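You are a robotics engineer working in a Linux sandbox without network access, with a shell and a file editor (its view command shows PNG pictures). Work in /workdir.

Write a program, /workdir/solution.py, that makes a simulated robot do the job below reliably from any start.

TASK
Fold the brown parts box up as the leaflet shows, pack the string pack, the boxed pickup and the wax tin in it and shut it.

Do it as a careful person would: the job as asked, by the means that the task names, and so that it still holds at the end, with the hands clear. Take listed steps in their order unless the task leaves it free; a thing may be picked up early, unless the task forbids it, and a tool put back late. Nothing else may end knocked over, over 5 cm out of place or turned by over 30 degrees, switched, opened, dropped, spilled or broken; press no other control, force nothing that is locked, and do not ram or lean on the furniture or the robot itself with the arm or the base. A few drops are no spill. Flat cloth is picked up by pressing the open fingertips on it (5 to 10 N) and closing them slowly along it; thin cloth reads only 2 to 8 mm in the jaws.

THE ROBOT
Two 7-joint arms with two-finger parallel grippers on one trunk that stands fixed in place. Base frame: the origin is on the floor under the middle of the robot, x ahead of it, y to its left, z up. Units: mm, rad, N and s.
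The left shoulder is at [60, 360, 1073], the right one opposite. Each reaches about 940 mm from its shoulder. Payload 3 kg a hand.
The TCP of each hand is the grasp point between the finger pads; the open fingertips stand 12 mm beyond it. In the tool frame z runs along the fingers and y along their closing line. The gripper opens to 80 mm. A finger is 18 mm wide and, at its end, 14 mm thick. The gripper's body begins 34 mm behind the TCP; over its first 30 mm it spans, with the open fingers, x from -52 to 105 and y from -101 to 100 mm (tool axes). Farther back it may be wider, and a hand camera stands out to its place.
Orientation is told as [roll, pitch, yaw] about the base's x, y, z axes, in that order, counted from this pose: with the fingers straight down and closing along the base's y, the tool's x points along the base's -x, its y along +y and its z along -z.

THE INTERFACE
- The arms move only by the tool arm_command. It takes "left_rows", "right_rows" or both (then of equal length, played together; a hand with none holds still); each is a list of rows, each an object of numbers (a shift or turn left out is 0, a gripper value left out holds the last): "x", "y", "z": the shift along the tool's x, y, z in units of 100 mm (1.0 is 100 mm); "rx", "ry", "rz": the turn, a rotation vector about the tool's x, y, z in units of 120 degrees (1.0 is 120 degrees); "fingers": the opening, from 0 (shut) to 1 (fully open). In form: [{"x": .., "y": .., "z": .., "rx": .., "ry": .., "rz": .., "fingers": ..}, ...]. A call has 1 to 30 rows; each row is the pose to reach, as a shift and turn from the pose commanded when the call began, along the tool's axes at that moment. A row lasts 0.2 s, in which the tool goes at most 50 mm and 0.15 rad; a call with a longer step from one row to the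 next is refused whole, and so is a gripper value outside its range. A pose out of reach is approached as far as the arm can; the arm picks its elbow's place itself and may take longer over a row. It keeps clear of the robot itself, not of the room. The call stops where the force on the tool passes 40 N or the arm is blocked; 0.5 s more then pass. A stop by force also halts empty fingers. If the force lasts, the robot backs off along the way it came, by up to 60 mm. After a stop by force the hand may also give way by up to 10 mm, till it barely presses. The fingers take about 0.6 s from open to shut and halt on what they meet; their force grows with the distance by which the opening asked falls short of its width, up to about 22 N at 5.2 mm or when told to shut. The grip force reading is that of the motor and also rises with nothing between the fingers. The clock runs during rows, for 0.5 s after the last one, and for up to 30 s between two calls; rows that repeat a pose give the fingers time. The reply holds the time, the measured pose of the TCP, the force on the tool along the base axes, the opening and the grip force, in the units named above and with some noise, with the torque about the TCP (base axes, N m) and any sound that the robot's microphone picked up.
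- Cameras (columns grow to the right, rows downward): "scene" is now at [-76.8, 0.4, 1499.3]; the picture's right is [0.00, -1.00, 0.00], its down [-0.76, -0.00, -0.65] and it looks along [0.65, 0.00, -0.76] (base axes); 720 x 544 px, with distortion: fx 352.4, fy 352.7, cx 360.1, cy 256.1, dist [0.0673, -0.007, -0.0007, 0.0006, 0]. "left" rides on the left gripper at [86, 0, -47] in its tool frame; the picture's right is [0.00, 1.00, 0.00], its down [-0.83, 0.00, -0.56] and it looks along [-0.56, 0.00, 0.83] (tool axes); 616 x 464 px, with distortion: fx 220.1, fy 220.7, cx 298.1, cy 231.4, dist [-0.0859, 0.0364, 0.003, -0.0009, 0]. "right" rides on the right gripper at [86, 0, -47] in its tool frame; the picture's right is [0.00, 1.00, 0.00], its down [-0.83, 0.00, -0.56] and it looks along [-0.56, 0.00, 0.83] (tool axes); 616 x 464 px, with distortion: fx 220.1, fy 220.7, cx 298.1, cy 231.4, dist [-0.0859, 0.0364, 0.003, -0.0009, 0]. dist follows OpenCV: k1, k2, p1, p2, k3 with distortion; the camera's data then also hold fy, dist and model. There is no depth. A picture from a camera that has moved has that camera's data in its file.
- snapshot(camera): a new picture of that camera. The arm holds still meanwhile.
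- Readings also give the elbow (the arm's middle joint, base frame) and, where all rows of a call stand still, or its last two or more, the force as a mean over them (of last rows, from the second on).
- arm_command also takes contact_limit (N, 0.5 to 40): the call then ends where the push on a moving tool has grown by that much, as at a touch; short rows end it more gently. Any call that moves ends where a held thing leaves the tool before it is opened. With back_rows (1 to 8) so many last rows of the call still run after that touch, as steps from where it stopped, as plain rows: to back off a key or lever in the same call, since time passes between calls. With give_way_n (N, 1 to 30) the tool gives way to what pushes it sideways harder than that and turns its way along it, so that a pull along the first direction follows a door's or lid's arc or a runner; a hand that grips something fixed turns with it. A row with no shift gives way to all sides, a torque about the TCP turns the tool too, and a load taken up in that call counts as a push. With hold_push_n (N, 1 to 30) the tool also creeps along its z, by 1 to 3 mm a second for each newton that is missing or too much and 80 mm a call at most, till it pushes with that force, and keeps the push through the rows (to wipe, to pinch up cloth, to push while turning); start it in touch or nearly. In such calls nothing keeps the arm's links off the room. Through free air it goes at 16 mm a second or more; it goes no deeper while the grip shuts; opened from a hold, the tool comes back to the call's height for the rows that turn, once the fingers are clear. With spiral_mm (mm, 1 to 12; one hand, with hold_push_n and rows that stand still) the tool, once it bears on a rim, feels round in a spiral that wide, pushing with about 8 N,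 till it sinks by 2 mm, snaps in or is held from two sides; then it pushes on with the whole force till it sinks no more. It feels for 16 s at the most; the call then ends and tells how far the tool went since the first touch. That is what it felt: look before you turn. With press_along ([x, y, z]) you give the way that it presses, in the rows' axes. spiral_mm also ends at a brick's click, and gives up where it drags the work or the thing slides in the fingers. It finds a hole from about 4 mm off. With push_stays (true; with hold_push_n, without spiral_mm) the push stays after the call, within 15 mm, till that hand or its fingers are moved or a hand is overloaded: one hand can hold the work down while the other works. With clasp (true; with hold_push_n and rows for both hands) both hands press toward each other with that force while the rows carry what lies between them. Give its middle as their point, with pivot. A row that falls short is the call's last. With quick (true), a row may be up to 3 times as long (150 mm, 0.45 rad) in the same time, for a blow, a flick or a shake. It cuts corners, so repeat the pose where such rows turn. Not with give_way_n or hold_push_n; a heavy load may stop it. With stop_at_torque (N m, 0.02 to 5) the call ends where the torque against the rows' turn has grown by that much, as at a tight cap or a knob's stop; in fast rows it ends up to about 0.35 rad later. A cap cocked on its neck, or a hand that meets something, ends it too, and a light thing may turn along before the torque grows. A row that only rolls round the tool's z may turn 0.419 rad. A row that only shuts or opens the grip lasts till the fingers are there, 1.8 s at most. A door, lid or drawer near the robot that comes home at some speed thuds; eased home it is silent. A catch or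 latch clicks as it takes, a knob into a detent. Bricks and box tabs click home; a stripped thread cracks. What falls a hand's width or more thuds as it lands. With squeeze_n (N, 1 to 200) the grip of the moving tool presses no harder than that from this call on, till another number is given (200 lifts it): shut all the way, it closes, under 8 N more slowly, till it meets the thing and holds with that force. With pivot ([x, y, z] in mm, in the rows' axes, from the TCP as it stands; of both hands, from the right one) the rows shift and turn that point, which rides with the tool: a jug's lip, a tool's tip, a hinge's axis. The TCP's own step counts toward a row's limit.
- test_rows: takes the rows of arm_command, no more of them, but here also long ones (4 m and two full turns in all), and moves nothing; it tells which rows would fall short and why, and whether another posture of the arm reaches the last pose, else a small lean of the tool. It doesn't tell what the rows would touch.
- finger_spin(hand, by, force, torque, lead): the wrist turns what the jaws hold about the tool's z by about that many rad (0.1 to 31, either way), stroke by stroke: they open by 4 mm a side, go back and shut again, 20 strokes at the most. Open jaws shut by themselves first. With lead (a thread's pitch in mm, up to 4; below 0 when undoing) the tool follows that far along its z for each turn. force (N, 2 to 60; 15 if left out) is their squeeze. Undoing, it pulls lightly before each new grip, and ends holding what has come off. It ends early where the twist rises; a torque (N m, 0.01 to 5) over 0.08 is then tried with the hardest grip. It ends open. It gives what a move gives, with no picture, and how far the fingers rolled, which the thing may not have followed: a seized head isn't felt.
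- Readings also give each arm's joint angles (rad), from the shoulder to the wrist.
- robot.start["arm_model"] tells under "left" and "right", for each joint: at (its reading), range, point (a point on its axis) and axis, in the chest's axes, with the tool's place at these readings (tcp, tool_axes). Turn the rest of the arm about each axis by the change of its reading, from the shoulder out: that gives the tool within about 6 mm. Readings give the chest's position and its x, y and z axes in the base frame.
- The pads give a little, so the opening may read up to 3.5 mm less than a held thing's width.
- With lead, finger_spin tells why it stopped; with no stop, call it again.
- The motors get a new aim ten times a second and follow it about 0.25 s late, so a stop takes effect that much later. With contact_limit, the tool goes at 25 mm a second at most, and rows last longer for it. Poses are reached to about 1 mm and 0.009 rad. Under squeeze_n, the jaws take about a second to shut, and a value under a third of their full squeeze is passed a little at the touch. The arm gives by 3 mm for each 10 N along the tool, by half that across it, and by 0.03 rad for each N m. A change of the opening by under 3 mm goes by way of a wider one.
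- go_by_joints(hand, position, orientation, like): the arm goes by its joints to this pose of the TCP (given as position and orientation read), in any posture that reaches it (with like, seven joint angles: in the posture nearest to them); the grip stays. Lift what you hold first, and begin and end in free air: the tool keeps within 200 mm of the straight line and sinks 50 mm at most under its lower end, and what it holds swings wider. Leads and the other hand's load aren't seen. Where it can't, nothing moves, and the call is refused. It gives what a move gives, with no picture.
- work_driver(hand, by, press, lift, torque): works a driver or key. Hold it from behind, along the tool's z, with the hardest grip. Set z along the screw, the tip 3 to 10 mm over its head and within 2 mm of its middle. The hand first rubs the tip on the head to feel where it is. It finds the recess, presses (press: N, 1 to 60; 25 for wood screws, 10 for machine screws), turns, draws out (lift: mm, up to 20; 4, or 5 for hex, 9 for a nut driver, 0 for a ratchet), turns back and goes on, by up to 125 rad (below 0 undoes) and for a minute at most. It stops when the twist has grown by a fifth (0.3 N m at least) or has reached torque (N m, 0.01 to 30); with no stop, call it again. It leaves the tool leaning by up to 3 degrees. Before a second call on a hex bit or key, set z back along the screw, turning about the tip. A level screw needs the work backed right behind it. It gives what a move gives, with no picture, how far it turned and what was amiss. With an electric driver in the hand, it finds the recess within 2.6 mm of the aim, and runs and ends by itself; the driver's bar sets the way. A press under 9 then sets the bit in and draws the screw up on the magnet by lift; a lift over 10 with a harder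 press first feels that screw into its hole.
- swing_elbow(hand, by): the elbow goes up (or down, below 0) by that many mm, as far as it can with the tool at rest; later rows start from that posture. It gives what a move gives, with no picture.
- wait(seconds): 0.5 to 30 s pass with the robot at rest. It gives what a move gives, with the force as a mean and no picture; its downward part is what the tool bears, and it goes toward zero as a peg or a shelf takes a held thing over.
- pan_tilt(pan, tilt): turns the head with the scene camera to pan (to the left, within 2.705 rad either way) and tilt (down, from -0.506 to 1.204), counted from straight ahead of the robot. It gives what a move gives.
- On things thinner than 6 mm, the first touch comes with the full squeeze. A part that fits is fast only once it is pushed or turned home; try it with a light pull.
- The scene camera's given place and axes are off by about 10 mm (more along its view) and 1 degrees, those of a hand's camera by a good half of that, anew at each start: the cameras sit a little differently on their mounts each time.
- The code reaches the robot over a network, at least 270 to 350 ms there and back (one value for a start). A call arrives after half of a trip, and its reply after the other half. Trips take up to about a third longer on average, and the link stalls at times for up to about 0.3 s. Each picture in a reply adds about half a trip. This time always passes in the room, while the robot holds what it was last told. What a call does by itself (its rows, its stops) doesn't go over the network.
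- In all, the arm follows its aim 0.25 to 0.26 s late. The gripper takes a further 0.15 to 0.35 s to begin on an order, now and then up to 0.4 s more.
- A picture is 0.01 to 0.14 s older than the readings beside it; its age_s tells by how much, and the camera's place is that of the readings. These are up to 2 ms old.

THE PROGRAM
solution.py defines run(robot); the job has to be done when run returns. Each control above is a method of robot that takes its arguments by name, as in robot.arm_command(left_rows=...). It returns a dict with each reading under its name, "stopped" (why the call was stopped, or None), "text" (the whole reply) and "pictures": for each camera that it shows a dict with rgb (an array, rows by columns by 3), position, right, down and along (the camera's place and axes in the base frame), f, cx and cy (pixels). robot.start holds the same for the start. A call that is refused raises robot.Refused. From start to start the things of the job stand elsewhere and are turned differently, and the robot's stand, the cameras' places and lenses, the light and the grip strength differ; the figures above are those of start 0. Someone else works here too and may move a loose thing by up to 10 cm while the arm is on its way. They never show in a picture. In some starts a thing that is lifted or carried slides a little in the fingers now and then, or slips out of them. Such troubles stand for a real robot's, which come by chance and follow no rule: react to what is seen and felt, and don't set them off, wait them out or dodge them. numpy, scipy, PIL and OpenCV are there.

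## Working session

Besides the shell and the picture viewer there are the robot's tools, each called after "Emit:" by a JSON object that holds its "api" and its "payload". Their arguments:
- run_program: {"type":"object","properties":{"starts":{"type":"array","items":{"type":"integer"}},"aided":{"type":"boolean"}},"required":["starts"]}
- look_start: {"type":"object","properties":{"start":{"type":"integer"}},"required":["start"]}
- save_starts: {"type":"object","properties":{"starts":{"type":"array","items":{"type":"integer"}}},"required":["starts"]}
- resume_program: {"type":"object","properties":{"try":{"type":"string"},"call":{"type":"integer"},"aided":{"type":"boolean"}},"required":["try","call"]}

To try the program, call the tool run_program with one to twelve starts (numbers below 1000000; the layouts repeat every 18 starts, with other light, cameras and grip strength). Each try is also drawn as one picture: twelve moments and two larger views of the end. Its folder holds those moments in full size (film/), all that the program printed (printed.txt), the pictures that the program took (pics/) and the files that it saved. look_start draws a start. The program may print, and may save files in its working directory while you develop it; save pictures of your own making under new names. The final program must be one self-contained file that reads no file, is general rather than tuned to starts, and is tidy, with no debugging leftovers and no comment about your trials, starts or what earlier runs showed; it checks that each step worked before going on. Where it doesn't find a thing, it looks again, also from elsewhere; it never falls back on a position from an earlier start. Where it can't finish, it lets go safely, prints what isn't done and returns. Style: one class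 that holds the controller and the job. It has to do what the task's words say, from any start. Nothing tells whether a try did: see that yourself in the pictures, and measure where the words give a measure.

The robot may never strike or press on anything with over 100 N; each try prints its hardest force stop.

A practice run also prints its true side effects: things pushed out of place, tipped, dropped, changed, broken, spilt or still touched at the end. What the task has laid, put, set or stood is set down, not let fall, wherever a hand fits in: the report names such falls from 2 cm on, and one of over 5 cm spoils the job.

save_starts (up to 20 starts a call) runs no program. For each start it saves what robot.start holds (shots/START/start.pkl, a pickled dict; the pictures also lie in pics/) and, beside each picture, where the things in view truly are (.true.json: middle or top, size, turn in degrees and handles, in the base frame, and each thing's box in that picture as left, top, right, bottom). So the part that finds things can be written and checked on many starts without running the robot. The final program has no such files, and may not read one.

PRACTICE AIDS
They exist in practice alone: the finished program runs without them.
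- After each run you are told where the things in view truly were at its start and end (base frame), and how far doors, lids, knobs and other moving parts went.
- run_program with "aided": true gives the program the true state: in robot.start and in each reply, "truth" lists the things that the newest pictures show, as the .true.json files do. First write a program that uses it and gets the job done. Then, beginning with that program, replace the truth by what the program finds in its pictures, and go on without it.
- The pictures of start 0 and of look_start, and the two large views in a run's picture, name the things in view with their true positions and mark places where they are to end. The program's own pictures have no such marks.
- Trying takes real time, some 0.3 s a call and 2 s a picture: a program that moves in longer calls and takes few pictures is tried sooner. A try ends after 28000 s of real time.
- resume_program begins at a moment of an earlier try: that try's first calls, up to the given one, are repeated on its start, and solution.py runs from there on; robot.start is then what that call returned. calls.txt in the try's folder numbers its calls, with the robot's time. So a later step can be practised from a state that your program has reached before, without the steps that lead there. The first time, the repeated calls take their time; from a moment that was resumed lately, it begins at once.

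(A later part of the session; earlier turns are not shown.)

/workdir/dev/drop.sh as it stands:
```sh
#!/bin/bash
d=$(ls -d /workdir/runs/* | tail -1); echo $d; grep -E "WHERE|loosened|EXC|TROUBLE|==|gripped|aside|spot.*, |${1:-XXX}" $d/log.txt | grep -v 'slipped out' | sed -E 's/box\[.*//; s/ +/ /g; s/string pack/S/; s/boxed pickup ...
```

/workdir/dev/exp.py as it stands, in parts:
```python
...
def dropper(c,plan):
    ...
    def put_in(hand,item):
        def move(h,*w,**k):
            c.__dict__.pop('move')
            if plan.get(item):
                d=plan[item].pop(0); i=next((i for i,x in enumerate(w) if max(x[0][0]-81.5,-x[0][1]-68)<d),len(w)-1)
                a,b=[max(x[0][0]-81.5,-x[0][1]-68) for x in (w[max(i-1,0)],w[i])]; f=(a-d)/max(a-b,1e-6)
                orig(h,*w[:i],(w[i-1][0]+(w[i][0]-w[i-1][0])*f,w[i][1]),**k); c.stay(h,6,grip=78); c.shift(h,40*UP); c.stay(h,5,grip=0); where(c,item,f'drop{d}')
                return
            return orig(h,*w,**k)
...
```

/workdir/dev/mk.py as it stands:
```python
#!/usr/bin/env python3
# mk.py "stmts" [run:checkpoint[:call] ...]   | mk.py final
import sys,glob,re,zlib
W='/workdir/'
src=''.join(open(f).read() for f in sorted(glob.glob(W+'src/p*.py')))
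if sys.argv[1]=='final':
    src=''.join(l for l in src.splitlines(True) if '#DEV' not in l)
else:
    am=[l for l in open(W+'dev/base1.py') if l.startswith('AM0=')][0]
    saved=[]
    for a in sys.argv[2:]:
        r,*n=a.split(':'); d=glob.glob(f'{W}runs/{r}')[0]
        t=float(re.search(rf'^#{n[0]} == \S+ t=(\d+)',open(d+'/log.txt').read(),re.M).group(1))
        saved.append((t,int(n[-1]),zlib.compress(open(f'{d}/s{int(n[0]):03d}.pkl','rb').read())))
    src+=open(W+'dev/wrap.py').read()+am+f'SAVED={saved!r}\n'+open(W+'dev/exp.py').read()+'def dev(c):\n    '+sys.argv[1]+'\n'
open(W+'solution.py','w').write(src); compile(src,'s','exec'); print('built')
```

```bash
cd /workdir; cat src/p4_pack.py
```

```text
    # ---------------------------------------------------------------- packing

    def place_of(self, item):
        """An item's foot point and turn in the box frame."""
        return self.to_box(self.frame(item)[0]), self.state[item, 'yaw'] - self.state['box', 'yaw']

    def is_over_box(self, item):
        return (np.abs(self.place_of(item)[0][:2]) < (80, 70)).all()

    def expect(self, item, point, yaw):
        origin, axes = self.frame()
        x, y, _ = origin + axes @ point
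        self.state.update({(item, 'x'): x, (item, 'y'): y, (item, 'z'): point[2],
                           (item, 'yaw'): yaw + self.state['box', 'yaw']})

    def spot(self, item, view, reach):
        """Looks for an item within reach of where it is expected. Tells whether it is there."""
        before, middle, results = self.state, self.frame(item)[0], []
        length, width, height = ITEMS[item]
        sizes = [ITEMS[item]]
        if item in self.fallen and view['camera'] in HANDS:
            sizes += {(length, height, width), (width, height, length)}
        for size in sizes:
            self.state = {**before, (item, 'size'): size}
            score = self.search(item, view, middle, reach, range(0, 180, 180 if size[0] == size[1] else 5))
            results.append((score - 0.03 * (size != ITEMS[item]), self.state))
        score, self.state = max(results, key=lambda result: result[0])
        self.fit(item, [view], {}, spans=(9, 6, 4, 3) if view['camera'] in HANDS else (3, 2))
        self.log(f'spot {item} {view["camera"][0]} {[round(r[0], 2) for r in results]} {self.state[item, "size"][2]} {self.share:.2f} {self.item_error(item)}')  #DEV
        # A glimpse of orange or green from afar is enough, while dark patches are many.
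        found = score >= (0.5 if view['camera'] in HANDS or item == 'boxed pickup' else 0.3)
        if not found:
            self.state = before
        return found

    def find_items(self, view, items):
        """Searches the whole table in a picture. Returns the items that were found."""
        found = []
        for item in items:
            before = dict(self.state)
            self.expect(item, self.to_box(vec(650, 30, self.state['table'])), 0)
            if self.spot(item, view, 400):
                found.append(item)
            else:
                self.state = before
        return found

    def look_over_table(self):
        self.overview = self.picture('scene')
        found = self.find_items(self.overview, self.to_pack)
        self.overview['state'] = dict(self.state)
        self.table_points += [self.frame(item)[0] for item in found]
        return found

    def find_item(self, item):
        """Looks with the head first, then with each hand from high above. Tells whether the item was found."""
        if item in self.look_over_table():
            return True
        for hand, side in HANDS.items():
            view = self.view_from(hand, vec(620, 130 * side), 330, lean=15)
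            self.park(hand)
            if self.find_items(view, [item]):
                return True
        return False

    def points_on(self, *things):
        """Base-frame points spread over the upper faces of things."""
        solids = [solid for thing in things for solid in self.solids(thing, self.state)]
        ends = vec(*[pair for solid in solids for pair in combinations(solid[1::2 if len(solid) < 20 else 4], 2)])
        return np.linspace(ends[:, 0], ends[:, 1], 15).reshape(-1, 3)

    def surroundings(self, item):
        return self.points_on('box', *(other for other in ITEMS if other != item))

    def choose_grip(self, item, hands):
        """Hand and waypoint to take an item across its width, and whether that grip is square to it.

        The hand is to stay off the table, the box, the other items and the leaflet that leans behind them.
        """
        foot, item_yaw = self.place_of(item)
        length, width, height = ITEMS[item]
        away, around = self.frame()[1][0], self.surroundings(item)
        around = around[np.argsort(np.linalg.norm(around - self.frame(item)[0], axis=1))[:1200]]
        options = []
        for hand, half_turn, skew, lean, tilt in product(
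                hands, (0, 180), range(-80, 81, 20) if length == width else (0, -18, 18, -34, 34),
                range(-48, 49, 8), (0, -7, 7)):
            yaw = wrap(item_yaw + half_turn + skew, -60 * HANDS[hand])
            skew = abs(skew) * (length != width)
            lengthwise, crosswise, _ = turn(yaw * UP).T
            attitude = vec(yaw, *(lean * lengthwise + tilt * crosswise)[:2])
            body = BODY @ tool_axes(attitude).T
            widest = 80 if skew else width + 18
            level = max(6, 1.5 - corner(attitude, -UP, widest)[2], 7 - body[:, 2].min())
            on_leaflet = (body @ away - 0.6 * (body[:, 2] + level)).max() - 45
            cost = (abs(lean) + 0.7 * abs(tilt) + 3 * skew + max(0, 19 - body[:, 2].min()) + max(0, on_leaflet)
                    + abs(yaw + 30 * HANDS[hand]) / 30 - HANDS[hand] * self.frame(item)[0][1] / 30)
            cost += 150 * sum(abs(wrap(yaw - failed, 0, 180)) < 12 and np.linalg.norm(foot - at) < 12
                              for at, failed in self.failed_grips)
            grips = []
            for offset, rise, narrowing in product((0,) if length == width else (0, -20, 20), (0, 3), (0, 9)):
                point, opening = foot + offset * lengthwise + (level + rise) * UP, widest - narrowing * (not skew)
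                depth = max(0, intrusion(around, *self.pose(point, attitude), opening) + 2.5)
                square = abs(lean) <= 8 and not skew and not offset
                extra = 60 * (not square) + abs(offset) + 2 * rise + narrowing + 40 * min(depth, 6) + 3 * depth
                if level + rise < height - 1:
                    grips.append((cost + extra, hand, (point, attitude, opening), square))
                if not depth:
                    break
            options += sorted(grips, key=lambda option: option[0])[:1]
        for _, hand, waypoint, square in sorted(options, key=lambda option: option[0]):
            if self.can_reach(hand, *waypoint[:2]):
                return hand, waypoint, square
        raise RuntimeError(f'the {item} is out of reach')

    def close_in(self, item):
        """Goes down to an item, looking again on the way. Returns the grip that is then the best."""
        hand, (point, attitude, _), _ = self.choose_grip(item, HANDS)
        self.log(f'grip {item} {hand} {point} {attitude}')  #DEV
        self.park(hand, attitude[0], grip=80)
        self.move(hand, (point + 170 * UP, attitude))
        for gap in (75, 30, 30, 30, 30):
            self.move(hand, (point + (gap + self.state[item, 'size'][2]) * UP, attitude), rest=1)
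            if not self.spot(item, self.picture(hand), 150):
                raise RuntimeError(f'the {item} is no longer there')
            grip = _, (point, attitude, _), _ = self.choose_grip(item, [hand])
            if np.abs(attitude - self.attitude(hand)).max() > 25:
                self.hover(hand, point, attitude, 170, grip=80)
            elif gap == 30 and np.linalg.norm((point - self.aimed_tip(hand))[:2]) < 6:
                break
        return grip

    def loosen(self, hand, item):
        """Tips over an item that stands on edge, or draws it by its top out of a tight corner."""
        foot, yaw = self.place_of(item)
        _, width, height = self.state[item, 'size']
        around = self.surroundings(item)
        in_the_way = cKDTree(around[around[:, 2] > self.state['table'] + 8, :2])
        standing = height > ITEMS[item][2]

        def room(angle):
            heading = turn((angle + self.state['box', 'yaw']) * UP)[:2, 0]
            gaps = in_the_way.query(self.frame(item)[0][:2] + np.outer((10, 20, 30, 40, 50), heading))[0]
            return gaps.min() + gaps[-1] / 2 - 5 * heading[0]

        angle = max(yaw + np.arange(-90, 270, 180 if standing else 30), key=room)
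        way = turn(angle * UP)[:, 0]
        attitude = vec(wrap(angle, -20 * HANDS[hand], 180), -3, 0)
        behind = foot - way * (width / 2 + FINGER_WIDE + 7) + (height - 7) * UP
        if standing and intrusion(around, *self.pose(behind, attitude), 0) < -2:
            self.reach(hand, behind, attitude, height=140)
            self.shift(hand, way * (width + 22), step=10)
        else:
            self.reach(hand, foot + 3 * way + 100 * UP, attitude, height=140)
            self.touch(hand, 8)
            self.shift(hand, 35 * way, step=2.5, hold_push_n=3, press_along=-UP)
        self.log(f'loosened {standing} {angle:.0f}', hand)  #DEV
        self.let_go(hand)
        self.park(hand)

    def take(self, hand, item, point, attitude, opening):
        """Grips an item. Tells whether the fingers got all the way down beside it."""
        self.move_exactly(hand, point + 40 * UP, attitude, grip=opening, contact_limit=5, step=5)
        held_up = self.move(hand, point, contact_limit=4, step=3) and self.tip(hand)[2] > point[2] + 3
        if held_up:
            self.failed_grips.append((self.place_of(item)[0], attitude[0]))
            self.shift(hand, 1.5 * UP)
        self.stay(hand, 7, grip=0)
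        self.log(f'gripped {self.opening(hand):.1f} {attitude}', hand)  #DEV
        if self.opening(hand) < ITEMS[item][1] - 6:
            raise RuntimeError(f'the {item} is not between the fingers')
        return not held_up

    def check_held(self, hand, item):
        if self.opening(hand) < ITEMS[item][1] - 6:
            self.fallen.add(item)
            raise RuntimeError(f'the {item} slipped out of the fingers')

    def carry(self, hand, item, depth, *waypoints):
        """Carries an item that hangs `depth` below the fingertips, no higher than things under the way ask for."""
        origin, axes = self.frame()
        around = (self.surroundings(item) - origin) @ axes
        path = [np.r_[self.aimed_tip(hand), self.attitude(hand)]]
        for point, attitude in waypoints:
            count = 2 + int(np.linalg.norm(point[:2] - path[-1][:2]) / 20)
            path += list(np.linspace(path[-1], np.r_[point, attitude], count)[1:])
        heights = []
        for pose in path:
            distance = np.linalg.norm(around[:, :2] - pose[:2], axis=1)
            underside = (BODY @ tool_axes(pose[3:]).T)[:, 2].min()
            heights.append(12 + max(around[distance < 62, 2].max(initial=15) + depth,
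                                    around[distance < 112, 2].max(initial=0) - underside))
        self.move(hand, *[(vec(*pose[:2], max(heights[max(i - 1, 0):i + 2])), pose[3:])
                          for i, pose in enumerate(path)], step=25)
        self.log(f'carried {np.round(heights).astype(int).tolist()}', hand)  #DEV
        self.check_held(hand, item)

    def lower(self, hand, point):
        """Lowers a held item till it rests. Tells by how much it is held up above the point."""
        if not self.move(hand, point + 7 * UP, contact_limit=4, step=4):
            self.touch(hand, -2)
        self.log('down', hand)  #DEV
        return self.tip(hand)[2] - point[2]

    def release(self, hand, item):
        self.stay(hand, 6, grip=max(ITEMS[item][1], self.opening(hand)) + 5)
        self.shift(hand, 22 * UP, step=8)
        self.fallen.discard(item)

    def set_aside(self, hand, item):
        """Puts a held item on a free part of the table, clear of the box, where an upright hand can take it."""
        point, attitude = self.aimed_tip(hand), self.attitude(hand)
        origin, axes = self.frame()
        grid = self.grid(origin, 500)
        own = cv2.dilate(self.cover(item, self.overview, self.overview['state'], grid), np.ones((13, 13), np.uint8))
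        crowding = cv2.GaussianBlur(self.obstacles([self.overview], grid) * (1 - own), (0, 0), 40 / CELL)
        spots, crowding = grid[::4, ::4].reshape(-1, 3), crowding[::4, ::4].ravel()
        # The table's edges are hard to see, so only what lies between places where things have lain counts as table.
        under_blank = origin + vec((0, -175, 0), (80, -175, 0), (60, 290, 0)) @ axes.T
        edges = ConvexHull(vec(*self.table_points, *under_blank)[:, :2]).equations
        outside = (spots[:, :2] @ edges[:, :2].T + edges[:, 2]).max(1)

        def distance(points):
            return cKDTree(np.array(points)[:, :2]).query(spots[:, :2])[0]

        limits = (distance([self.arms[side]['point'][0] for side in HANDS]) - 750, 50 * (outside - 15),
                  105 - distance(self.points_on('box')), 2 * (70 - distance(self.surroundings(item))))
        cost = distance([self.aim[hand][0]]) + 8 * np.maximum(limits, 0).sum(0) + 3000 * crowding
        spots = (self.to_box(spot) + point[2] * UP for spot in spots[np.argsort(cost)[:150]])
        spot = next((spot for spot in spots if self.can_reach(hand, spot, attitude)
                     and intrusion(self.surroundings(item), *self.pose(spot, attitude), 60) < 0), point)
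        self.log(f'aside {point} {spot}')  #DEV
        beside = vec(max(spot[0], min(point[0], 170)), *spot[1:])
        self.carry(hand, item, point[2], (beside, attitude), (spot, attitude))
        self.lower(hand, spot)
        self.release(hand, item)
        self.park(hand)

    def put_in(self, hand, item):
        """Carries an item round the open lid and sets it down in the box where the fingers have room."""
        yaw, landing = BERTHS[item][0], vec(*BERTHS[item][1], CARD)
        u, v, z = self.aimed_tip(hand)
        depth = z - self.place_of(item)[0][2]
        attitude = vec(wrap(yaw, -20 * HANDS[hand], 180), 0, 0)
        beside = vec(max(u - 40, 170), landing[1], 0) if v > 60 else vec(u, v, 0)
        self.carry(hand, item, depth, (beside, self.attitude(hand)), (landing, attitude))
        for attempt in range(3):
            self.stay(hand, 1)
            self.check_held(hand, item)
            view = self.look(hand)
            self.expect(item, self.tip(hand) - depth * UP, yaw)
            self.fit(item, [view], {(item, 'z'): 1, (item, 'yaw'): 1}, spans=(30, 20, 12, 8, 5))
            lengthwise = turn(yaw * UP)[:, 0]
            slid = lengthwise * ((self.place_of(item)[0] - self.tip(hand)) @ lengthwise)
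            self.log(f'in hand {self.share:.2f} slid {slid} {self.item_error(item)}', hand)  #DEV
            point = landing - slid + depth * UP
            self.move_exactly(hand, point + 58 * UP, attitude)
            if self.lower(hand, point) < (13 if attempt < 2 else 32):
                break
            self.carry(hand, item, depth)
        else:
            raise RuntimeError(f'the {item} does not go down into the box')
        self.check_held(hand, item)
        self.release(hand, item)
        self.expect(item, landing, yaw)

    def push_home(self, hand, item):
        """Pushes an item that lies in the box towards its wall, to leave room for the next."""
        yaw, landing, home = BERTHS[item]
        way = np.sign(vec(*home, 0) - vec(*landing, 0))
        foot = self.place_of(item)[0]
        distance = (vec(*home, 0) - foot) @ way
        if distance < 8:
            return
        extent = max((foot - self.to_box(point)) @ way for point in self.solids(item, self.state)[0])
        behind = foot + 7 * UP - way * (extent + FINGER_THICK)
        self.move(hand, foot + 62 * UP, grip=0, rest=4)
        self.move_exactly(hand, behind - 8 * way + 55 * UP)
        if self.move(hand, behind - 8 * way, contact_limit=4, step=4) and self.tip(hand)[2] > behind[2] + 3:
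            raise RuntimeError(f'the fingers do not get behind the {item}')
        self.move(hand, behind + distance * way, contact_limit=5, step=3)
        self.shift(hand, -4 * way)
        self.expect(item, foot + distance * way, yaw)

    def look_into_box(self, hand, item):
        foot, yaw = self.place_of(item)
        self.hover(hand, (15, 0), (wrap(BERTHS[item][0], -20 * HANDS[hand], 180), 0, 0), 130, grip=80)
        self.stay(hand, 2)
        view = self.look(hand)
        self.expect(item, vec(*foot[:2], CARD), yaw)
        if not self.spot(item, view, 80):
            raise RuntimeError(f'the {item} is not seen in the box')

    def put_back(self, hand, item, position, axes):
        point, attitude = self.to_box(position + TIP * axes[:, 2]), attitude_of(self.frame()[1].T @ axes, hand)
        self.carry(hand, item, point[2], (point, attitude))
        self.lower(hand, point)
        self.release(hand, item)

    def is_packed(self, item):
        """Whether an item lies in the box, clear of where the lid's wings and flap come down."""
        u, v, _ = np.transpose([self.to_box(point) for point in self.solids(item, self.state)[0]])
        return np.abs(u).max() < 75 and v.min() > -57 and v.max() < 70

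    def fetch(self, item, into_box):
        """Takes an item into the box if that is wanted and can be done at once, else to where it lies better.

        Returns the hand if the item is now in the box.
        """
        hand, (point, attitude, opening), square = self.close_in(item)
        misses = sum(np.linalg.norm(self.place_of(item)[0] - at) < 12 for at, _ in self.failed_grips)
        tight = intrusion(self.surroundings(item), *self.pose(point, attitude), opening) > 1 or misses == 2
        if self.state[item, 'size'] != ITEMS[item] or tight and self.can_reach(hand, point, (0, -3, 0)):
            self.loosen(hand, item)
            return None
        square = self.take(hand, item, point, attitude, opening) and square
        source = self.aim[hand]
        try:
            if into_box and square and self.opening(hand) < ITEMS[item][1] + 2:
                self.put_in(hand, item)
                return hand
            self.set_aside(hand, item)
        except RuntimeError:
            if self.reply[hand + '_gripper_force'] > 4 and self.opening(hand) > 30:
                self.put_back(hand, item, *source)
            raise
        return None

    def make_room(self, hand_poses):
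        """Sets aside any item that lay in the way of the hands when they were held up."""
        for item in ITEMS:
            if self.find_item(item) and max(intrusion(self.points_on(item), *pose) for pose in hand_poses) > -8:
                self.fetch(item, into_box=False)

    def pack(self, item):
        self.to_pack = self.to_pack[self.to_pack.index(item):]
        for _ in range(5):
            if not self.find_item(item):
                raise RuntimeError(f'the {item} is not in sight')
            if self.is_over_box(item):
                self.look_into_box('right', item)
            if self.is_packed(item) and item not in self.fallen:
                hand = 'right'
            else:
                self.clear_hands()
                hand = self.fetch(item, into_box=True)
            if hand:
                break
        else:
            raise RuntimeError(f'the {item} cannot be gripped squarely')
        self.push_home(hand, item)
        self.look_into_box(hand, item)
        if not self.is_packed(item):
            raise RuntimeError(f'the {item} is not in its place in the box')

    def pack_string_pack(self):
        self.pack('string pack')

    def pack_boxed_pickup(self):
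        self.pack('boxed pickup')

    def pack_wax_tin(self):
        self.pack('wax tin')
```

```bash
cd /workdir; python3 - <<'E'
s=open('dev/exp.py').read()
s=s.replace("            if plan.get(item):\n","            if plan.get(item) and max(w[0][0][0]-81.5,-w[0][0][1]-68,w[0][0][1]-68)>20:\n")
s=s.replace("f=(a-d)/max(a-b,1e-6)","f=np.clip((a-d)/max(a-b,1e-6),0,1)")
open('dev/exp.py','w').write(s)
E
dev/drop.sh | tail -20; cat dev/wrap.py; dev/mk.py "expE(c,(-12,10),(12,-25),(-8,10))" 064_start1007:483
```

```text
/workdir/runs/066_start1007
#495 gripped 52.8 [-71.4 -6.6 -2.2] L[206 94 8] F[0 -0 -0] g53 
WHERE drop-12 S [12 -3 11] tilt 180 yaw -84 
#514 spot S r [0.91, 0.73, 0.43] 17 0.97 true[12 -2 3] err[0.6 -0.3 -0.4] y0 tilt180 
#522 spot S l [0.91, 0.7, 0.45] 17 1.00 true[12 -2 3] err[0.3 0.1 -0.4] y0 tilt180 
#524 spot S l [0.91, 0.67, 0.54] 17 0.99 true[12 -2 3] err[0.3 -0.1 -0.4] y0 tilt180 
#528 gripped 52.0 [-84.4 0. 0. ] L[12 -2 9] F[0 0 -0] g52 


# ======================= dev only
import pickle, time, traceback
np.set_printoptions(precision=1,suppress=True,linewidth=200)
SH={'near side':'Ns','far side':'Fs','near front ear':'NFe','far front ear':'FFe','near back ear':'NBe','far back ear':'FBe','front wall':'F','wall top':'T','inner wall':'I','back wall':'B','lid':'Lid','near wing':'Nw','far wing':'Fw','flap':'Fl'}
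def tname(p): return 'brown parts box '+p.replace('near','left').replace('far','right').replace('wing','lid wing').replace('flap','lid flap')
def f0(v): return '['+' '.join(f'{x:.0f}' for x in v)+']'
def f1(v): return '['+' '.join(f'{x:.1f}' for x in v)+']'
LOG=open('log.txt','w')
def say(*a): print(*a,file=LOG,flush=True)
class Spy:
    def __init__(s,r,n0):
        s.r=r; s.Refused=r.Refused; s.start=dict(r.start); s.n=n0; s.T={}; s.now={}; s.take(s.start); s.pics=[]; s.worst=(9,); s.jj={}
        if 'left_position' not in s.start: s.start.update(s.wait(seconds=.5))
        s.start.setdefault('arm_model',AM0)
    def take(s,r):
        if r.get('truth') is not None:
            s.now={x['name']:x for x in r['truth']}; s.T.update(s.now)
    def __getattr__(s,k):
        def f(**a):
            r=getattr(s.r,k)(**a); s.n+=1; s.take(r)
            for l in r['text'].split('\n'):
                if k!='snapshot' and not l.startswith(('t:','left_','right_','chest','head','left joints','right joints','stops so')) and 'changed by as much' not in l: say(f'   !#{s.n}',l[:200])
            if k!='snapshot':
                for h in HANDS:
                    j=np.array(r[h+'_joint angles']); lo,hi=np.transpose(AM0[h]['range']); m=np.minimum(j-lo,hi-j)
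                    s.jj.setdefault(h,[]).append(j)
                    s.worst=min(s.worst,(round(m.min(),2),h[0],int(m.argmin())+1))
            if k=='snapshot':
                p=dict(r['pictures'][a['camera']]); p['rgb']=cv2.imencode('.png',p['rgb'])[1]
                pickle.dump(dict(pic=p,camera=a['camera'],truth=s.now,state=dict(s.c.state),bench=dict(s.c.bench_colour),reply={k:v for k,v in s.c.reply.items() if k not in('pictures','truth')}),open(f'v{s.n:03d}.pkl','wb'))
            return r
        return f
class Dev(BoxPacker):
    def true(s,p):
        x=s.robot.now.get(tname(p))
        if x is None and p.endswith('side'):
            for e in ('front','back'):
                y=s.robot.now.get(tname(p.replace('side',e+' ear')))
                if y:
                    a=s.frame()[1].T@np.array(y['axis']); a*=np.sign(a[2]); return np.degrees(np.arctan2(a[2],a[0]*SIDES[p.split()[0]]))%180
        return None if x is None else x['now']
    def err(s):
        b=s.robot.now.get('brown parts box')
        if not b: return ''
        y=s.state['box','yaw']; ax=[wrap(np.degrees(np.arctan2(x['axis'][1],x['axis'][0]))-y,0,90) for n,x in s.robot.now.items() if 'axis' in x and n[16:] in('left side','right side','front wall','back wall','lid','wall top','inner wall','lid flap')]
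        return f"box{f1(s.to_box(np.array(b['centre']))[:2])}y{(np.mean(ax) if ax else b['yaw']-y):.1f}"+(f"t{b['tilt']}" if b['tilt'] else '')
    def item_error(s,item):
        x=s.robot.now.get(item)
        if not x: return 'unseen'
        p,y=s.place_of(item); t=s.to_box(np.array(x['centre']))-UP*s.state[item,'size'][2]/2
        return f"true{f0(t)} err{f1(t-p)}"+(f" y{wrap(x['yaw']-s.state[item,'yaw'],0,180):.0f}" if 'tin' not in item else '')+(f" tilt{x['tilt']}" if x['tilt'] else '')
    def log(s,tag,*hs,all=False):
        o=f"#{s.robot.n} {tag} "; seen=s.__dict__.setdefault('seen',{})
        for h in hs: o+=f"{h[0].upper()}{f0(s.tip(h))} F{f0(s.force(h))} g{s.opening(h):.0f} "
        o+=s.err()+' '
        for p,v in SH.items():
            a=s.true(p)
            if a is not None and (all or abs(a-seen.get(p,0))>1.5): o+=f'{v}={a:.0f} '; seen[p]=a
        say(o)
    def look(s,hand,expected=None,**k):
        try: return super().look(hand,expected,**k)
        finally: s.log(f'look {hand[0]} q={s.share:.2f} '+' '.join(f'{SH.get(p,p)}:{s.state[p]:.0f}/{s.true(p) or 0:.0f}' for p in expected or ()))
    def fit(s,*a,**k): s.share=super().fit(*a,**k); return s.share
    def trouble(s,e):
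        say('TROUBLE',repr(e)[:120],[f'{f.name}:{f.lineno}' for f in traceback.extract_tb(e.__traceback__)][1:]); s.log('at','left','right',all=True)
    def mark(s,tag):
        s.reply=s.robot.wait(seconds=.5); s.log(f'== {tag} t={s.reply["t"]:.0f} real={time.time()-T0:.0f} J={"".join(map(str,s.robot.worst))} '+' '.join(f'{h[0]}5:{max(np.array(j)[:,4],key=abs):.1f}/{np.array(j)[:,5].min():.2f}' for h,j in s.robot.jj.items()),all=True); s.robot.worst=(9,); s.robot.jj={}
        pickle.dump({k:v for k,v in s.__dict__.items() if k not in('robot','reply','arms','views','overview') and not k.startswith('_')},open(f's{s.robot.n:03d}.pkl','wb'))
T0=time.time()
def run(robot):
    spy=Spy(robot,0); c=Dev(spy); spy.c=c
    if SAVED:
        t,n,blob=min(SAVED,key=lambda x:abs(x[0]-spy.start['t'])); spy.n+=n
        c.__dict__.update(pickle.loads(__import__('zlib').decompress(blob))); c.state.setdefault('rocked',0.); [c.state.setdefault((i,'size'),z) for i,z in ITEMS.items()]
    for h in HANDS: c.sync(h)
    try: dev(c)
    except Exception as e: say('EXC',repr(e),[f'{f.name}:{f.lineno}' for f in traceback.extract_tb(e.__traceback__)][3:]); c.log('STOP','left','right',all=True); print('STOP',e)
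built
```

```bash
cd /workdir; cat src/p0_head.py src/p1_motion.py src/p9_job.py
```

```text
"""Folds the brown parts box, packs three things into it and shuts it.

Points are given in the box frame unless said otherwise: origin on the table under the middle of the
box floor, u across the blank (away from the robot), v along it towards the lid, z up; mm and degrees.
A hand's attitude is (yaw, lean towards u, lean towards v); its point is the middle of its fingertips.
"""
from contextlib import suppress
from itertools import combinations, product

import cv2
import numpy as np
from scipy.spatial import ConvexHull, cKDTree
from scipy.spatial.transform import Rotation


def vec(*values):
    return np.array(values, float)


def sin(angle):
    return np.sin(np.radians(angle))


def cos(angle):
    return np.cos(np.radians(angle))


def turn(rotation_vector):
    return cv2.Rodrigues(np.radians(np.asarray(rotation_vector, float)))[0]


def wrap(angle, middle=0.0, period=360.0):
    return (angle - middle + period / 2) % period - period / 2 + middle


def mirrored(half):
    return half + [(-u, v) for u, v in reversed(half)]


UP = vec(0, 0, 1)
ACROSS = vec(1, 0, 0)
ALONG = vec(0, 1, 0)
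HANDS = {'left': 1, 'right': -1}
SIDES = {'near': -1, 'far': 1}
FINGERS_DOWN = np.diag([-1.0, 1.0, -1.0])
TIP = 12.4            # fingertips beyond the TCP
FINGER_WIDE = 8.5     # half the width of a fingertip
FINGER_THICK = 13.5
PALM = 46.0           # underside of the gripper's body behind the fingertips
# Corners of the underside of the gripper's body, from the fingertips along the tool's axes.
BODY = vec(*[(x, y * side, -PALM) for x, y in ((-52, 25), (-31, 101), (31, 101), (105, 25)) for side in (-1, 1)])
CARD = 3.0            # thickness
BENCH_HEIGHT = 740.0  # first guess, refined by sight and touch
CELL = 2.5            # grid of the table maps
FIXED = {('box', key): 1e-3 for key in ('x', 'y', 'yaw')}  # keeps the box in place during a fit

# Panel: parent, direction from its crease to its free edge, place of the crease that way, flat outline.
# The floor can rock on its back edge till the back wall lies on the table.
PANELS = {
    'floor': ('table', ALONG, 71.8, mirrored([(81.5, -71.7), (81.5, 71.8)])),
    'front wall': ('floor', -ALONG, 71.7, mirrored([(83, -71.7), (83, -120.5)])),
    'wall top': ('front wall', -ALONG, 120.5, mirrored([(83, -120.5), (83, -127.4)])),
    'inner wall': ('wall top', -ALONG, 127.4, mirrored([(79, -127.4), (76, -174)])),
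    'back wall': ('floor', ALONG, 71.8, mirrored([(83, 71.8), (83, 120.7)])),
    'lid': ('back wall', ALONG, 120.7, mirrored([(78.5, 120.7), (78.5, 253.5)])),
    'flap': ('lid', ALONG, 253.5, mirrored([(73, 253.5), (60.5, 294)])),
}
for _side, _sign in SIDES.items():
    for _name, _parent, _way, _crease, _outline in (
            ('side', 'floor', _sign * ACROSS, 81.5, [(81.5, -68.3), (131, -68.3), (131, 68.3), (81.5, 68.3)]),
            ('front ear', _side + ' side', -ALONG, 68.3,
             [(84.5, -68.3), (84.5, -127.5), (119, -127.5), (129, -107), (129, -68.3)]),
            ('back ear', _side + ' side', ALONG, 68.3,
             [(84.5, 68.3), (84.5, 125.5), (119, 125.5), (129, 105), (129, 68.3)]),
            ('wing', 'lid', _sign * ACROSS, 77, [(77, 126), (88, 130), (103, 145), (118, 172), (118, 232), (77, 247)]),
            ('tab', 'inner wall', -ALONG, 174, [(26, -174), (28, -177), (61, -177), (63, -174)])):
        PANELS[f'{_side} {_name}'] = (_parent, _way, _crease, [(_sign * u, v) for u, v in _outline])

# Item: length, width, height.
ITEMS = {'string pack': (92, 54, 17), 'boxed pickup': (80, 46, 21), 'wax tin': (50, 50, 19)}
# Item in the box: its turn, where it is set down, where it ends.
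BERTHS = {'string pack': (90, (-20, 6), (-43, 6)), 'boxed pickup': (0, (30, 13), (30, 40)),
          'wax tin': (-55, (28, -21), (28, -21))}


def tool_axes(attitude):
    yaw, towards_u, towards_v = attitude
    return turn([-towards_v, towards_u, 0]) @ turn(yaw * UP) @ FINGERS_DOWN


def attitude_of(axes, hand):
    back = -axes[:, 2]
    level = max(np.hypot(*back[:2]), 1e-9)
    lean = np.degrees(np.arctan2(level, back[2])) * back[:2] / level
    upright = turn([-lean[1], lean[0], 0]).T @ axes @ FINGERS_DOWN
    return vec(wrap(np.degrees(np.arctan2(upright[1, 0], upright[0, 0])), -60 * HANDS[hand]), *lean)


def corner(attitude, way, opening=0):
    """Offset from the middle of the fingertips to their part that lies farthest along `way`."""
    x, y, _ = tool_axes(attitude).T
    return (x * FINGER_WIDE * np.clip(20 * x @ way, -1, 1)
            + y * (FINGER_THICK + opening / 2) * np.clip(20 * y @ way, -1, 1))


def intrusion(points, position, axes, opening):
    """How deep the worst of some base-frame points lies in a hand's body or fingers; below 0 if all are clear."""
    x, y, z = ((points - position) @ axes).T
    y, back = np.abs(y), TIP - z
    parts = ((32 - np.abs(x), 101 - y, back - PALM), (x + 52, 105 - x, 28 - y, back - PALM),
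             (FINGER_WIDE - np.abs(x), y - opening / 2, opening / 2 + FINGER_THICK + back / 4 - y, back))
    return max(np.min(part, 0).max() for part in parts)


def tray_tilt(state):
    return max(0, min(state['rocked'], state['back wall']))


class BoxPacker:
    def __init__(self, robot):
        self.robot = robot
        self.arms = robot.start['arm_model']
        self.reply = robot.start
        self.clicks = 0
        self.rolled_before = False
        self.failed_grips = []
        self.overview = None
        self.table_points = []
        self.to_pack = list(ITEMS)
        self.fallen = set()
        self.aim = {}
        self.bench_colour = {}
        self.state = {'table': BENCH_HEIGHT, 'rocked': 0.0, 'edge bias': 0.0}
        self.state.update({panel: 0.0 for panel in PANELS})
        self.state.update({(camera, i): 0.0 for camera in (*HANDS, 'scene') for i in range(6)})
        self.state.update({(thing, key): 0.0 for thing in ('box', *ITEMS) for key in ('x', 'y', 'z', 'yaw')})
        self.state.update({(item, 'size'): size for item, size in ITEMS.items()})
        for hand in HANDS:
            self.sync(hand)

    # ---------------------------------------------------------------- frames and readings

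    def frame(self, thing='box', state=None):
        """Origin and axes of a thing in the base frame."""
        state = state or self.state
        origin = vec(state[thing, 'x'], state[thing, 'y'], state['table'] + state[thing, 'z'])
        return origin, turn(state[thing, 'yaw'] * UP)

    def to_box(self, base_point):
        origin, axes = self.frame()
        return axes.T @ (base_point - origin)

    def pose(self, point, attitude):
        """TCP position and axes in the base frame."""
        origin, axes = self.frame()
        tool = axes @ tool_axes(attitude)
        return origin + axes @ point - TIP * tool[:, 2], tool

    def measured(self, hand):
        axes = Rotation.from_euler('xyz', self.reply[hand + '_orientation']).as_matrix() @ FINGERS_DOWN
        return vec(*self.reply[hand + '_position']), axes

    def tip(self, hand):
        position, axes = self.measured(hand)
        return self.to_box(position + TIP * axes[:, 2])

    def aimed_tip(self, hand):
        position, axes = self.aim[hand]
        return self.to_box(position + TIP * axes[:, 2])

    def attitude(self, hand):
        return attitude_of(self.frame()[1].T @ self.aim[hand][1], hand)

    def force(self, hand):
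        return self.frame()[1].T @ self.reply[hand + '_contact_force']

    def opening(self, hand):
        return self.reply[hand + '_grip_width']

    def hand_poses(self):
        return [(*self.measured(hand), self.opening(hand)) for hand in HANDS]

    def sync(self, hand):
        """Takes the aim from the readings, allowing for what the arm gives under load."""
        position, axes = self.measured(hand)
        load = axes.T @ self.reply[hand + '_contact_force']
        self.aim[hand] = position - axes @ (load * [0.15, 0.15, 0.3]), axes

    # ---------------------------------------------------------------- arm model

    def forward(self, hand, joints):
        arm = self.arms[hand]
        rotation, shift = np.array(self.reply['chest axes']).T, vec(*self.reply['chest position'])
        points, axes = [], []
        for axis, point, change in zip(np.array(arm['axis']), np.array(arm['point']), joints - arm['at']):
            points.append(rotation @ point + shift)
            axes.append(rotation @ axis)
            joint = turn(np.degrees(change) * axis)
            shift = shift + rotation @ (point - joint @ point)
            rotation = rotation @ joint
        position = rotation @ arm['tcp'] + shift
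        jacobian = np.r_[np.cross(axes, position - points).T / 300, np.transpose(axes)]
        return position, rotation @ np.transpose(arm['tool_axes']), jacobian

    def inverse(self, hand, position, axes, elbow=0.4):
        """Joint angles for a pose with the elbow held outwards, and whether they reach it with ease."""
        joints = vec(0, 0.3, elbow, 2.1, 0, 0.8, 0)
        begin, begin_axes, _ = self.forward(hand, joints)
        first, last = attitude_of(begin_axes, hand), attitude_of(axes, hand)
        for part in np.minimum(np.arange(20) / 10, 1):
            now, now_axes, jacobian = self.forward(hand, joints)
            jacobian[:, 2] = 0
            twist = Rotation.from_matrix(tool_axes(first + (last - first) * part) @ now_axes.T).as_rotvec()
            error = np.r_[(begin + (position - begin) * part - now) / 300, twist]
            joints += jacobian.T @ np.linalg.solve(jacobian @ jacobian.T + 1e-3 * np.eye(6), error)
        return joints, np.linalg.norm(error) < 0.005 and self.joint_room(hand, joints) > 0.09 and joints[3] > 0.7

    def can_reach(self, hand, point, attitude):
        return self.inverse(hand, *self.pose(point, attitude))[1]

    def joint_room(self, hand, joints):
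        low, high = np.transpose(self.arms[hand]['range'])
        return np.minimum(joints - low, high - joints).min()

    def settle_elbow(self, hand, elbow):
        position, axes = self.aim[hand]
        joints, fine = self.inverse(hand, position, axes, elbow)
        if not fine or np.abs(joints - self.reply[hand + '_joint angles']).max() < 0.3:
            return
        orientation = Rotation.from_matrix(axes @ FINGERS_DOWN).as_euler('xyz')
        try:
            self.reply = self.robot.go_by_joints(hand=hand, position=position.tolist(),
                                                 orientation=orientation.tolist(), like=joints.tolist())
        except self.robot.Refused:
            return
        if self.reply['stopped']:
            self.sync(hand)
            raise RuntimeError(self.reply['stopped'])

    # ---------------------------------------------------------------- moves

    def play(self, hand, poses, press_along=None, hard=False, **options):
        """Sends [(position, axes, opening), ...]. Returns whether a touch ended it early.

        The robot's own stop by force is a trouble, unless the work is hard and may well set it off.
        """
        while poses:
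            rows = self.rows(hand, poses[:30])
            count = len(rows)
            if press_along is not None:
                options['press_along'] = (self.aim[hand][1].T @ self.frame()[1] @ press_along).tolist()
            self.reply = self.robot.arm_command(**{f'{hand}_rows': rows}, **options)
            stopped, text = self.reply['stopped'] or '', self.reply['text']
            self.clicks += sum(line.count('click') for line in text.splitlines() if 'heard' in line)
            short = 'out of reach' in text
            self.aim[hand] = poses[count - 1][:2]
            if stopped or short or 'hold_push_n' in options:
                self.sync(hand)
            if 'held thing left' in stopped:
                count = int(np.argmin([np.linalg.norm(pose[0] - self.aim[hand][0]) for pose in poses[:count]]))
            elif 'changed by as much' in stopped or hard and 'passed its limit' in stopped:
                return True
            elif stopped or short:
                raise RuntimeError(stopped or 'a pose is out of reach')
            poses = poses[count:]
        return False

    def rows(self, hand, poses):
        start, start_axes = self.aim[hand]
        rows = []
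        for position, axes, opening in poses:
            twist = Rotation.from_matrix(start_axes.T @ axes).as_rotvec(degrees=True)
            if np.linalg.norm(twist) > 115:
                break
            values = np.r_[start_axes.T @ (position - start) / 100, twist / 120]
            rows.append(dict(zip(('x', 'y', 'z', 'rx', 'ry', 'rz'), values.tolist())))
            if opening is not None:
                rows[-1]['fingers'] = float(np.clip(opening / 80, 0, 1))
        return rows

    def move(self, hand, *waypoints, grip=None, step=45, rest=0, **options):
        """Moves through waypoints: each a point or (point, attitude) or (point, attitude, opening)."""
        point, attitude, poses = self.aimed_tip(hand), self.attitude(hand), []
        for waypoint in waypoints:
            waypoint = waypoint if isinstance(waypoint, tuple) else (waypoint,)
            shift = waypoint[0] - point
            swing = waypoint[1] - attitude if len(waypoint) > 1 else 0 * attitude
            new_grip = waypoint[2] if len(waypoint) > 2 else grip
            grip = new_grip if grip is None else grip
            angle = abs(swing[0]) + np.linalg.norm(swing[1:])
            count = max(1, int(np.ceil(max(np.linalg.norm(shift) / step, angle / 8))))
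            for part in np.arange(1, count + 1) / count:
                opening = None if grip is None else grip + (new_grip - grip) * part
                poses.append((*self.pose(point + shift * part, attitude + swing * part), opening))
            point, attitude, grip = point + shift, attitude + swing, new_grip
        return self.play(hand, poses + poses[-1:] * rest, **options)

    def move_both(self, left, right):
        """Moves both hands in step through waypoints that lie close together."""
        left, right = ([(*self.pose(*waypoint[:2]), None) for waypoint in path] for path in (left, right))
        self.play('left', left, right_rows=self.rows('right', right))
        self.aim['right'] = right[-1][:2]

    def shift(self, hand, by, **options):
        return self.move(hand, self.aimed_tip(hand) + by, **options)

    def stay(self, hand, rows, **options):
        return self.shift(hand, 0 * UP, rest=rows, **options)

    def move_exactly(self, hand, point, attitude=None, **options):
        """Moves, then takes out the error that the arm was left with."""
        attitude = self.attitude(hand) if attitude is None else attitude
        if self.move(hand, (point, attitude), rest=1, **options):
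            raise RuntimeError('something is in the way')
        self.aim[hand] = self.measured(hand)
        self.move(hand, (point, attitude), rest=1)

    def hover(self, hand, point, attitude, height=110, grip=0, elbow=0.4):
        """Goes up, then across to above a point."""
        rise = height - self.aimed_tip(hand)[2]
        if rise > 2:
            self.shift(hand, rise * UP)
        self.move(hand, (vec(point[0], point[1], height), attitude), grip=grip, rest=1)
        self.settle_elbow(hand, elbow)
        self.aim[hand] = self.measured(hand)

    def reach(self, hand, point, attitude, **options):
        """Goes over a point and feels its way down to it."""
        self.hover(hand, point, attitude, **options)
        self.move_exactly(hand, point, contact_limit=8, step=5)

    def parking_spot(self, hand):
        return self.to_box(vec(450, 400 * HANDS[hand], self.state['table'] + 200))

    def park(self, hand, yaw=None, grip=0):
        """Takes a hand out to its own side, where it can turn freely."""
        spot = self.parking_spot(hand)
        self.shift(hand, max(0, 120 - self.aimed_tip(hand)[2]) * UP)
        halfway = (spot + self.aimed_tip(hand)) / 2
        self.move(hand, halfway, (spot, (self.attitude(hand)[0] if yaw is None else yaw, 0, 0)), grip=grip)
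        self.settle_elbow(hand, 0.4)

    def touch(self, hand, lowest, force=3):
        """Lowers the hand till it meets something, and tells where."""
        point = self.aimed_tip(hand)
        if not self.move(hand, vec(point[0], point[1], lowest), contact_limit=force, step=2):
            raise RuntimeError('nothing was felt under the fingers')
        return self.tip(hand)

    def unwind(self, hand):
        """Frees an arm that has run into its stops: shoulder and elbow lift the hand, then it takes a new posture."""
        joints, poses = vec(*self.reply[hand + '_joint angles']), []
        self.aim[hand] = self.forward(hand, joints)[:2]
        for _ in range(int(230 - self.tip(hand)[2]) // 10):
            change = np.linalg.pinv(self.forward(hand, joints)[2][:3, :4]) @ UP * 10 / 300
            joints[:4] += change * min(1, 0.12 / np.abs(change).sum())
            poses.append((*self.forward(hand, joints)[:2], None))
        with suppress(RuntimeError):
            self.play(hand, poses)
        if self.tip(hand)[2] > 130:
            self.aim[hand] = self.pose(self.parking_spot(hand), (0, 0, 0))
            self.settle_elbow(hand, 0.4)
        self.sync(hand)

    def let_go(self, hand):
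        self.sync(hand)
        if self.opening(hand) > 0.5 and self.reply[hand + '_gripper_force'] > 4:
            self.stay(hand, 5, grip=self.opening(hand) + 10, squeeze_n=200)
        self.shift(hand, 15 * UP, step=5)

    # ---------------------------------------------------------------- the job

    def clear_hands(self):
        """Takes both hands up and out to their sides, the higher one first unless the other is in its way."""
        def is_out(hand):
            return self.measured(hand)[0][1] * HANDS[hand] > 385 and self.tip(hand)[2] > 150

        held_up = set()
        for hand in sorted(HANDS, key=lambda hand: -self.tip(hand)[2]) * 3:
            try:
                if not is_out(hand):
                    if hand in held_up or self.joint_room(hand, self.reply[hand + '_joint angles']) < 0.08:
                        self.unwind(hand)
                    self.let_go(hand)
                    self.park(hand)
            except (RuntimeError, self.robot.Refused) as trouble:
                held_up.add(hand)
                print(f'The {hand} hand is held up: {trouble}')
        if not all(map(is_out, HANDS)):
            raise RuntimeError('the hands do not get clear')

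    def attempt(self, step, tries=6):
        """Does a step; after a trouble it lets go, looks how things stand now and tries again."""
        held_up_at = []
        for number in range(tries):
            try:
                if number:
                    self.clear_hands()
                    if step != self.survey:
                        self.inspect_box()
                    if step in self.folding_steps():
                        self.make_room(held_up_at)
                step()
                self.clear_hands()
                self.mark(step.__name__)  #DEV
                return True
            except (RuntimeError, self.robot.Refused) as trouble:
                self.trouble(trouble)  #DEV
                held_up_at = self.hand_poses()
                print(f'{step.__name__.replace("_", " ")}: {trouble}')
        return False

    def folding_steps(self):
        return [self.fold_near_side, self.square_up, self.fold_far_side, self.fold_front_ears, self.fold_back_ears,
                self.raise_front_wall, self.lock_front_wall, self.raise_back_wall, self.fold_near_wing,
                self.fold_far_wing, self.crease_flap, self.set_tray_down]

    def steps(self):
        return [self.survey, *self.folding_steps(), self.pack_string_pack, self.pack_boxed_pickup,
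                self.pack_wax_tin, self.shut]

    def do_job(self):
        steps = self.steps()
        while steps and self.attempt(steps[0]):
            steps.pop(0)
        if not steps:
            print('The box is folded, packed and shut.')
            return
        print('Not done:', ', '.join(step.__name__.replace('_', ' ') for step in steps))
        try:
            self.clear_hands()
        except (RuntimeError, self.robot.Refused) as trouble:
            print('The hands could not be taken clear:', trouble)


def run(robot):
    BoxPacker(robot).do_job()
```

Emit:
{"api": "resume_program", "payload": {"try": "064_start1007", "call": 483, "aided": true}}

```text
start 1007: the program ran to its end; ended at 1449 s after 220 calls; force stops 0; side effects: boxed pickup was let fall 3 cm into its place; picture: runs/067_start1007/film.png
truly, at the start (base frame, mm): brown parts box middle [482.0, 0.0, 741.0], turned 13.0 degrees; string pack middle [689.0, 166.0, 748.0], turned -60.0 degrees; brown parts box inside top [481.0, 2.0, 743.0], turned 13.0 degrees; boxed pickup middle [734.0, 19.0, 750.0], turned -88.0 degrees; wax tin middle [728.0, -135.0, 749.0], turned -3.0 degrees; brown parts box inner wall middle [516.0, -148.0, 741.0], turned to 0.0 degrees (shut 90.0, open 0.0); brown parts box wall top middle [510.0, -121.0, 741.0], turned to -0.0 degrees (shut 90.0, open 0.0); brown parts box right lid wing middle [531.0, 207.0, 741.0], turned to 0.0 degrees (shut 90.0, open 0.0); brown parts box right back ear middle [563.0, 117.0, 741.0], turned to 0.0 degrees (shut 90.0, open 0.0); brown parts box right front ear middle [607.0, -71.0, 741.0], turned to -0.0 degrees (shut 90.0, open 0.0); brown parts box front wall middle [504.0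, -94.0, 741.0], turned to -0.0 degrees (shut 90.0, open 0.0); brown parts box lid middle [439.0, 182.0, 741.0], turned to 0.0 degrees (shut 90.0, open 0.0); brown parts box back wall middle [460.0, 94.0, 741.0], turned to -0.0 degrees (shut 90.0, open 0.0); brown parts box right side middle [585.0, 24.0, 741.0], turned to -0.0 degrees (shut 90.0, open 0.0); brown parts box left front ear middle [401.0, -119.0, 741.0], turned to -0.0 degrees (shut 90.0, open 0.0); brown parts box lid flap middle [419.0, 266.0, 741.0], turned to 0.0 degrees (shut 90.0, open 0.0)
truly, at the end (base frame, mm): brown parts box middle [507.0, 31.0, 741.0], turned 12.0 degrees; string pack middle [464.0, 27.0, 751.0], turned -78.0 degrees; brown parts box inside top [507.0, 32.0, 743.0], turned 12.0 degrees; boxed pickup middle [616.0, 27.0, 779.0], turned 4.0 degrees; wax tin middle [728.0, -135.0, 749.0], turned -3.0 degrees; brown parts box lid flap middle [460.0, 255.0, 857.0], turned to 49.9 degrees (shut 90.0, open 0.0); brown parts box lid middle [472.0, 197.0, 803.0], turned to -0.8 degrees (shut 90.0, open 0.0); brown parts box right lid wing middle [549.0, 206.0, 820.0], turned to 92.3 degrees (shut 90.0, open 0.0); brown parts box left lid wing middle [399.0, 174.0, 820.0], turned to 91.7 degrees (shut 90.0, open 0.0); brown parts box back wall middle [488.0, 121.0, 755.0], turned to 32.3 degrees (shut 90.0, open 0.0); locating pin middle [746.0, 465.0, 762.0], turned 90.0 degrees; brown parts box right back ear middle [546.0, 108.0, 766.0], turned to 90.3 degrees (shut 90.0, open 0.0); brown parts box left back ear middle [440.0, 86.0, 766.0], turned to 90.7 degrees (shut 90.0, open 0.0); pin block middle [768.0, 465.0, 749.0], turned -90.0 degrees; brown parts box wall top middle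 [521.0, -36.0, 791.0], turned to 90.3 degrees (shut 90.0, open 0.0); brown parts box front wall middle [522.0, -40.0, 766.0], turned to 89.4 degrees (shut 90.0, open 0.0)
truly, parts that move: brown parts box inner wall turns from 90 (shut) to 0 (open) degrees: 0 at the start, 0 to 88.9 on the way, 88.9 at the end; brown parts box wall top turns from 90 (shut) to 0 (open) degrees: -0 at the start, -0 to 90.3 on the way, 90.3 at the end; brown parts box right lid wing turns from 90 (shut) to 0 (open) degrees: 0 at the start, 0 to 92.3 on the way, 92.3 at the end; brown parts box right back ear turns from 90 (shut) to 0 (open) degrees: 0 at the start, 0 to 90.3 on the way, 90.3 at the end; brown parts box right front ear turns from 90 (shut) to 0 (open) degrees: -0 at the start, -0 to 89.6 on the way, 89.6 at the end; brown parts box front wall turns from 90 (shut) to 0 (open) degrees: -0 at the start, -0 to 89.4 on the way, 89.4 at the end; brown parts box lid turns from 90 (shut) to 0 (open) degrees: 0 at the start, -0.8 to 0 on the way, -0.8 at the end; brown parts box back wall turns from 90 (shut) to 0 (open) degrees: -0 at the start, -0 to 32.4 on the way, 32.3 at the end
pack string pack: the string pack slipped out of the fingers
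pack boxed pickup: the boxed pickup slipped out of the fingers
pack boxed pickup: the boxed pickup is no longer there
pack boxed pickup: the boxed pickup is no longer there
pack boxed pickup: the boxed pickup is no longer there
pack boxed pickup: the boxed pickup is no longer there
pack boxed pickup: the boxed pickup is no longer there
FAILED pack_boxed_pickup
```

```bash
cd /workdir; dev/drop.sh
```

```text
/workdir/runs/067_start1007
#495 gripped 52.7 [-71.3 -6.6 -2.2] L[205 95 8] F[-1 0 0] g53 
WHERE drop-12 S [13 -1 11] tilt 180 yaw -85 
#514 spot S r [0.91, 0.74, 0.44] 17 1.00 true[12 0 3] err[0.8 -0.0 -0.4] y-1 tilt180 
#522 spot S l [0.91, 0.7, 0.46] 17 1.00 true[12 0 3] err[0.7 -0.1 -0.4] y-0 tilt180 
#524 spot S l [0.91, 0.68, 0.54] 17 0.99 true[12 0 3] err[0.6 -0.1 -0.4] y-0 tilt180 
#528 gripped 52.2 [-84.8 0. 0. ] L[12 -0 10] F[0 0 -1] g52 
#551 == pack_string_pack t=1162 real=110 J=0.32l4 l5:-0.5/0.41 r5:-0.4/0.71 
#563 gripped 46.7 [-100.7 -6.9 1.3] L[217 -58 7] F[0 -1 -1] g47 
WHERE drop12 P [105 -27 39] tilt 58 yaw -8 
#585 spot P l [0.39, 0.47, 0.45] 46 0.56 true[106 -26 16] err[14.0 -7.0 16.1] y-88 tilt58 
#591 spot P r [0.54, 0.51, 0.37] 21 0.51 true[106 -26 29] err[10.5 390.7 28.6] y-1 tilt58 
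#596 spot P r [0.32, 0.28, 0.3] 21 0.00 true[106 -26 29] err[114.4 421.1 28.6] y-74 tilt58 
TROUBLE RuntimeError('the P is no longer there') ['pack_boxed_pickup:1445', 'pack:1431', 'fetch:1395', 'close_in:1210']
#612 spot P l [0.38, 0.45, 0.47] 80 0.44 true[106 -26 -1] err[18.8 -6.0 -0.9] y90 tilt58 
#617 spot P r [0.56, 0.51, 0.38] 21 0.46 true[106 -26 29] err[9.3 392.1 28.6] y-0 tilt58 
#622 spot P r [0.32, 0.28, 0.3] 21 0.00 true[106 -26 29] err[122.1 422.2 28.6] y-66 tilt58 
TROUBLE RuntimeError('the P is no longer there') ['pack_boxed_pickup:1445', 'pack:1431', 'fetch:1395', 'close_in:1210']
#638 spot P l [0.39, 0.46, 0.45] 46 0.55 true[106 -26 16] err[13.2 -8.7 16.1] y-87 tilt58 
#643 spot P r [0.56, 0.52, 0.38] 21 0.50 true[106 -26 29] err[-0.7 392.0 28.6] y-3 tilt58 
#648 spot P r [0.33, 0.29, 0.29] 21 0.00 true[106 -26 29] err[104.4 431.7 28.6] y-81 tilt58 
TROUBLE RuntimeError('the P is no longer there') ['pack_boxed_pickup:1445', 'pack:1431', 'fetch:1395', 'close_in:1210']
#664 spot P l [0.38, 0.45, 0.44] 46 0.53 true[106 -26 16] err[13.5 -8.7 16.1] y-88 tilt58 
#669 spot P r [0.53, 0.51, 0.38] 21 0.54 true[106 -26 29] err[11.5 390.1 28.6] y-3 tilt58 
#674 spot P r [0.32, 0.29, 0.31] 21 0.00 true[106 -26 29] err[114.6 432.8 28.6] y-81 tilt58 
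TROUBLE RuntimeError('the P is no longer there') ['pack_boxed_pickup:1445', 'pack:1431', 'fetch:1395', 'close_in:1210']
#690 spot P l [0.39, 0.46, 0.46] 80 0.46 true[105 -25 -1] err[19.2 -5.2 -0.9] y-89 tilt58 
#695 spot P r [0.55, 0.51, 0.37] 21 0.55 true[105 -25 29] err[16.6 389.3 28.6] y-4 tilt58 
#700 spot P r [0.32, 0.29, 0.31] 21 0.00 true[105 -25 29] err[119.3 429.6 28.6] y-76 tilt58 
TROUBLE RuntimeError('the P is no longer there') ['pack_boxed_pickup:1445', 'pack:1431', 'fetch:1395', 'close_in:1210']
```

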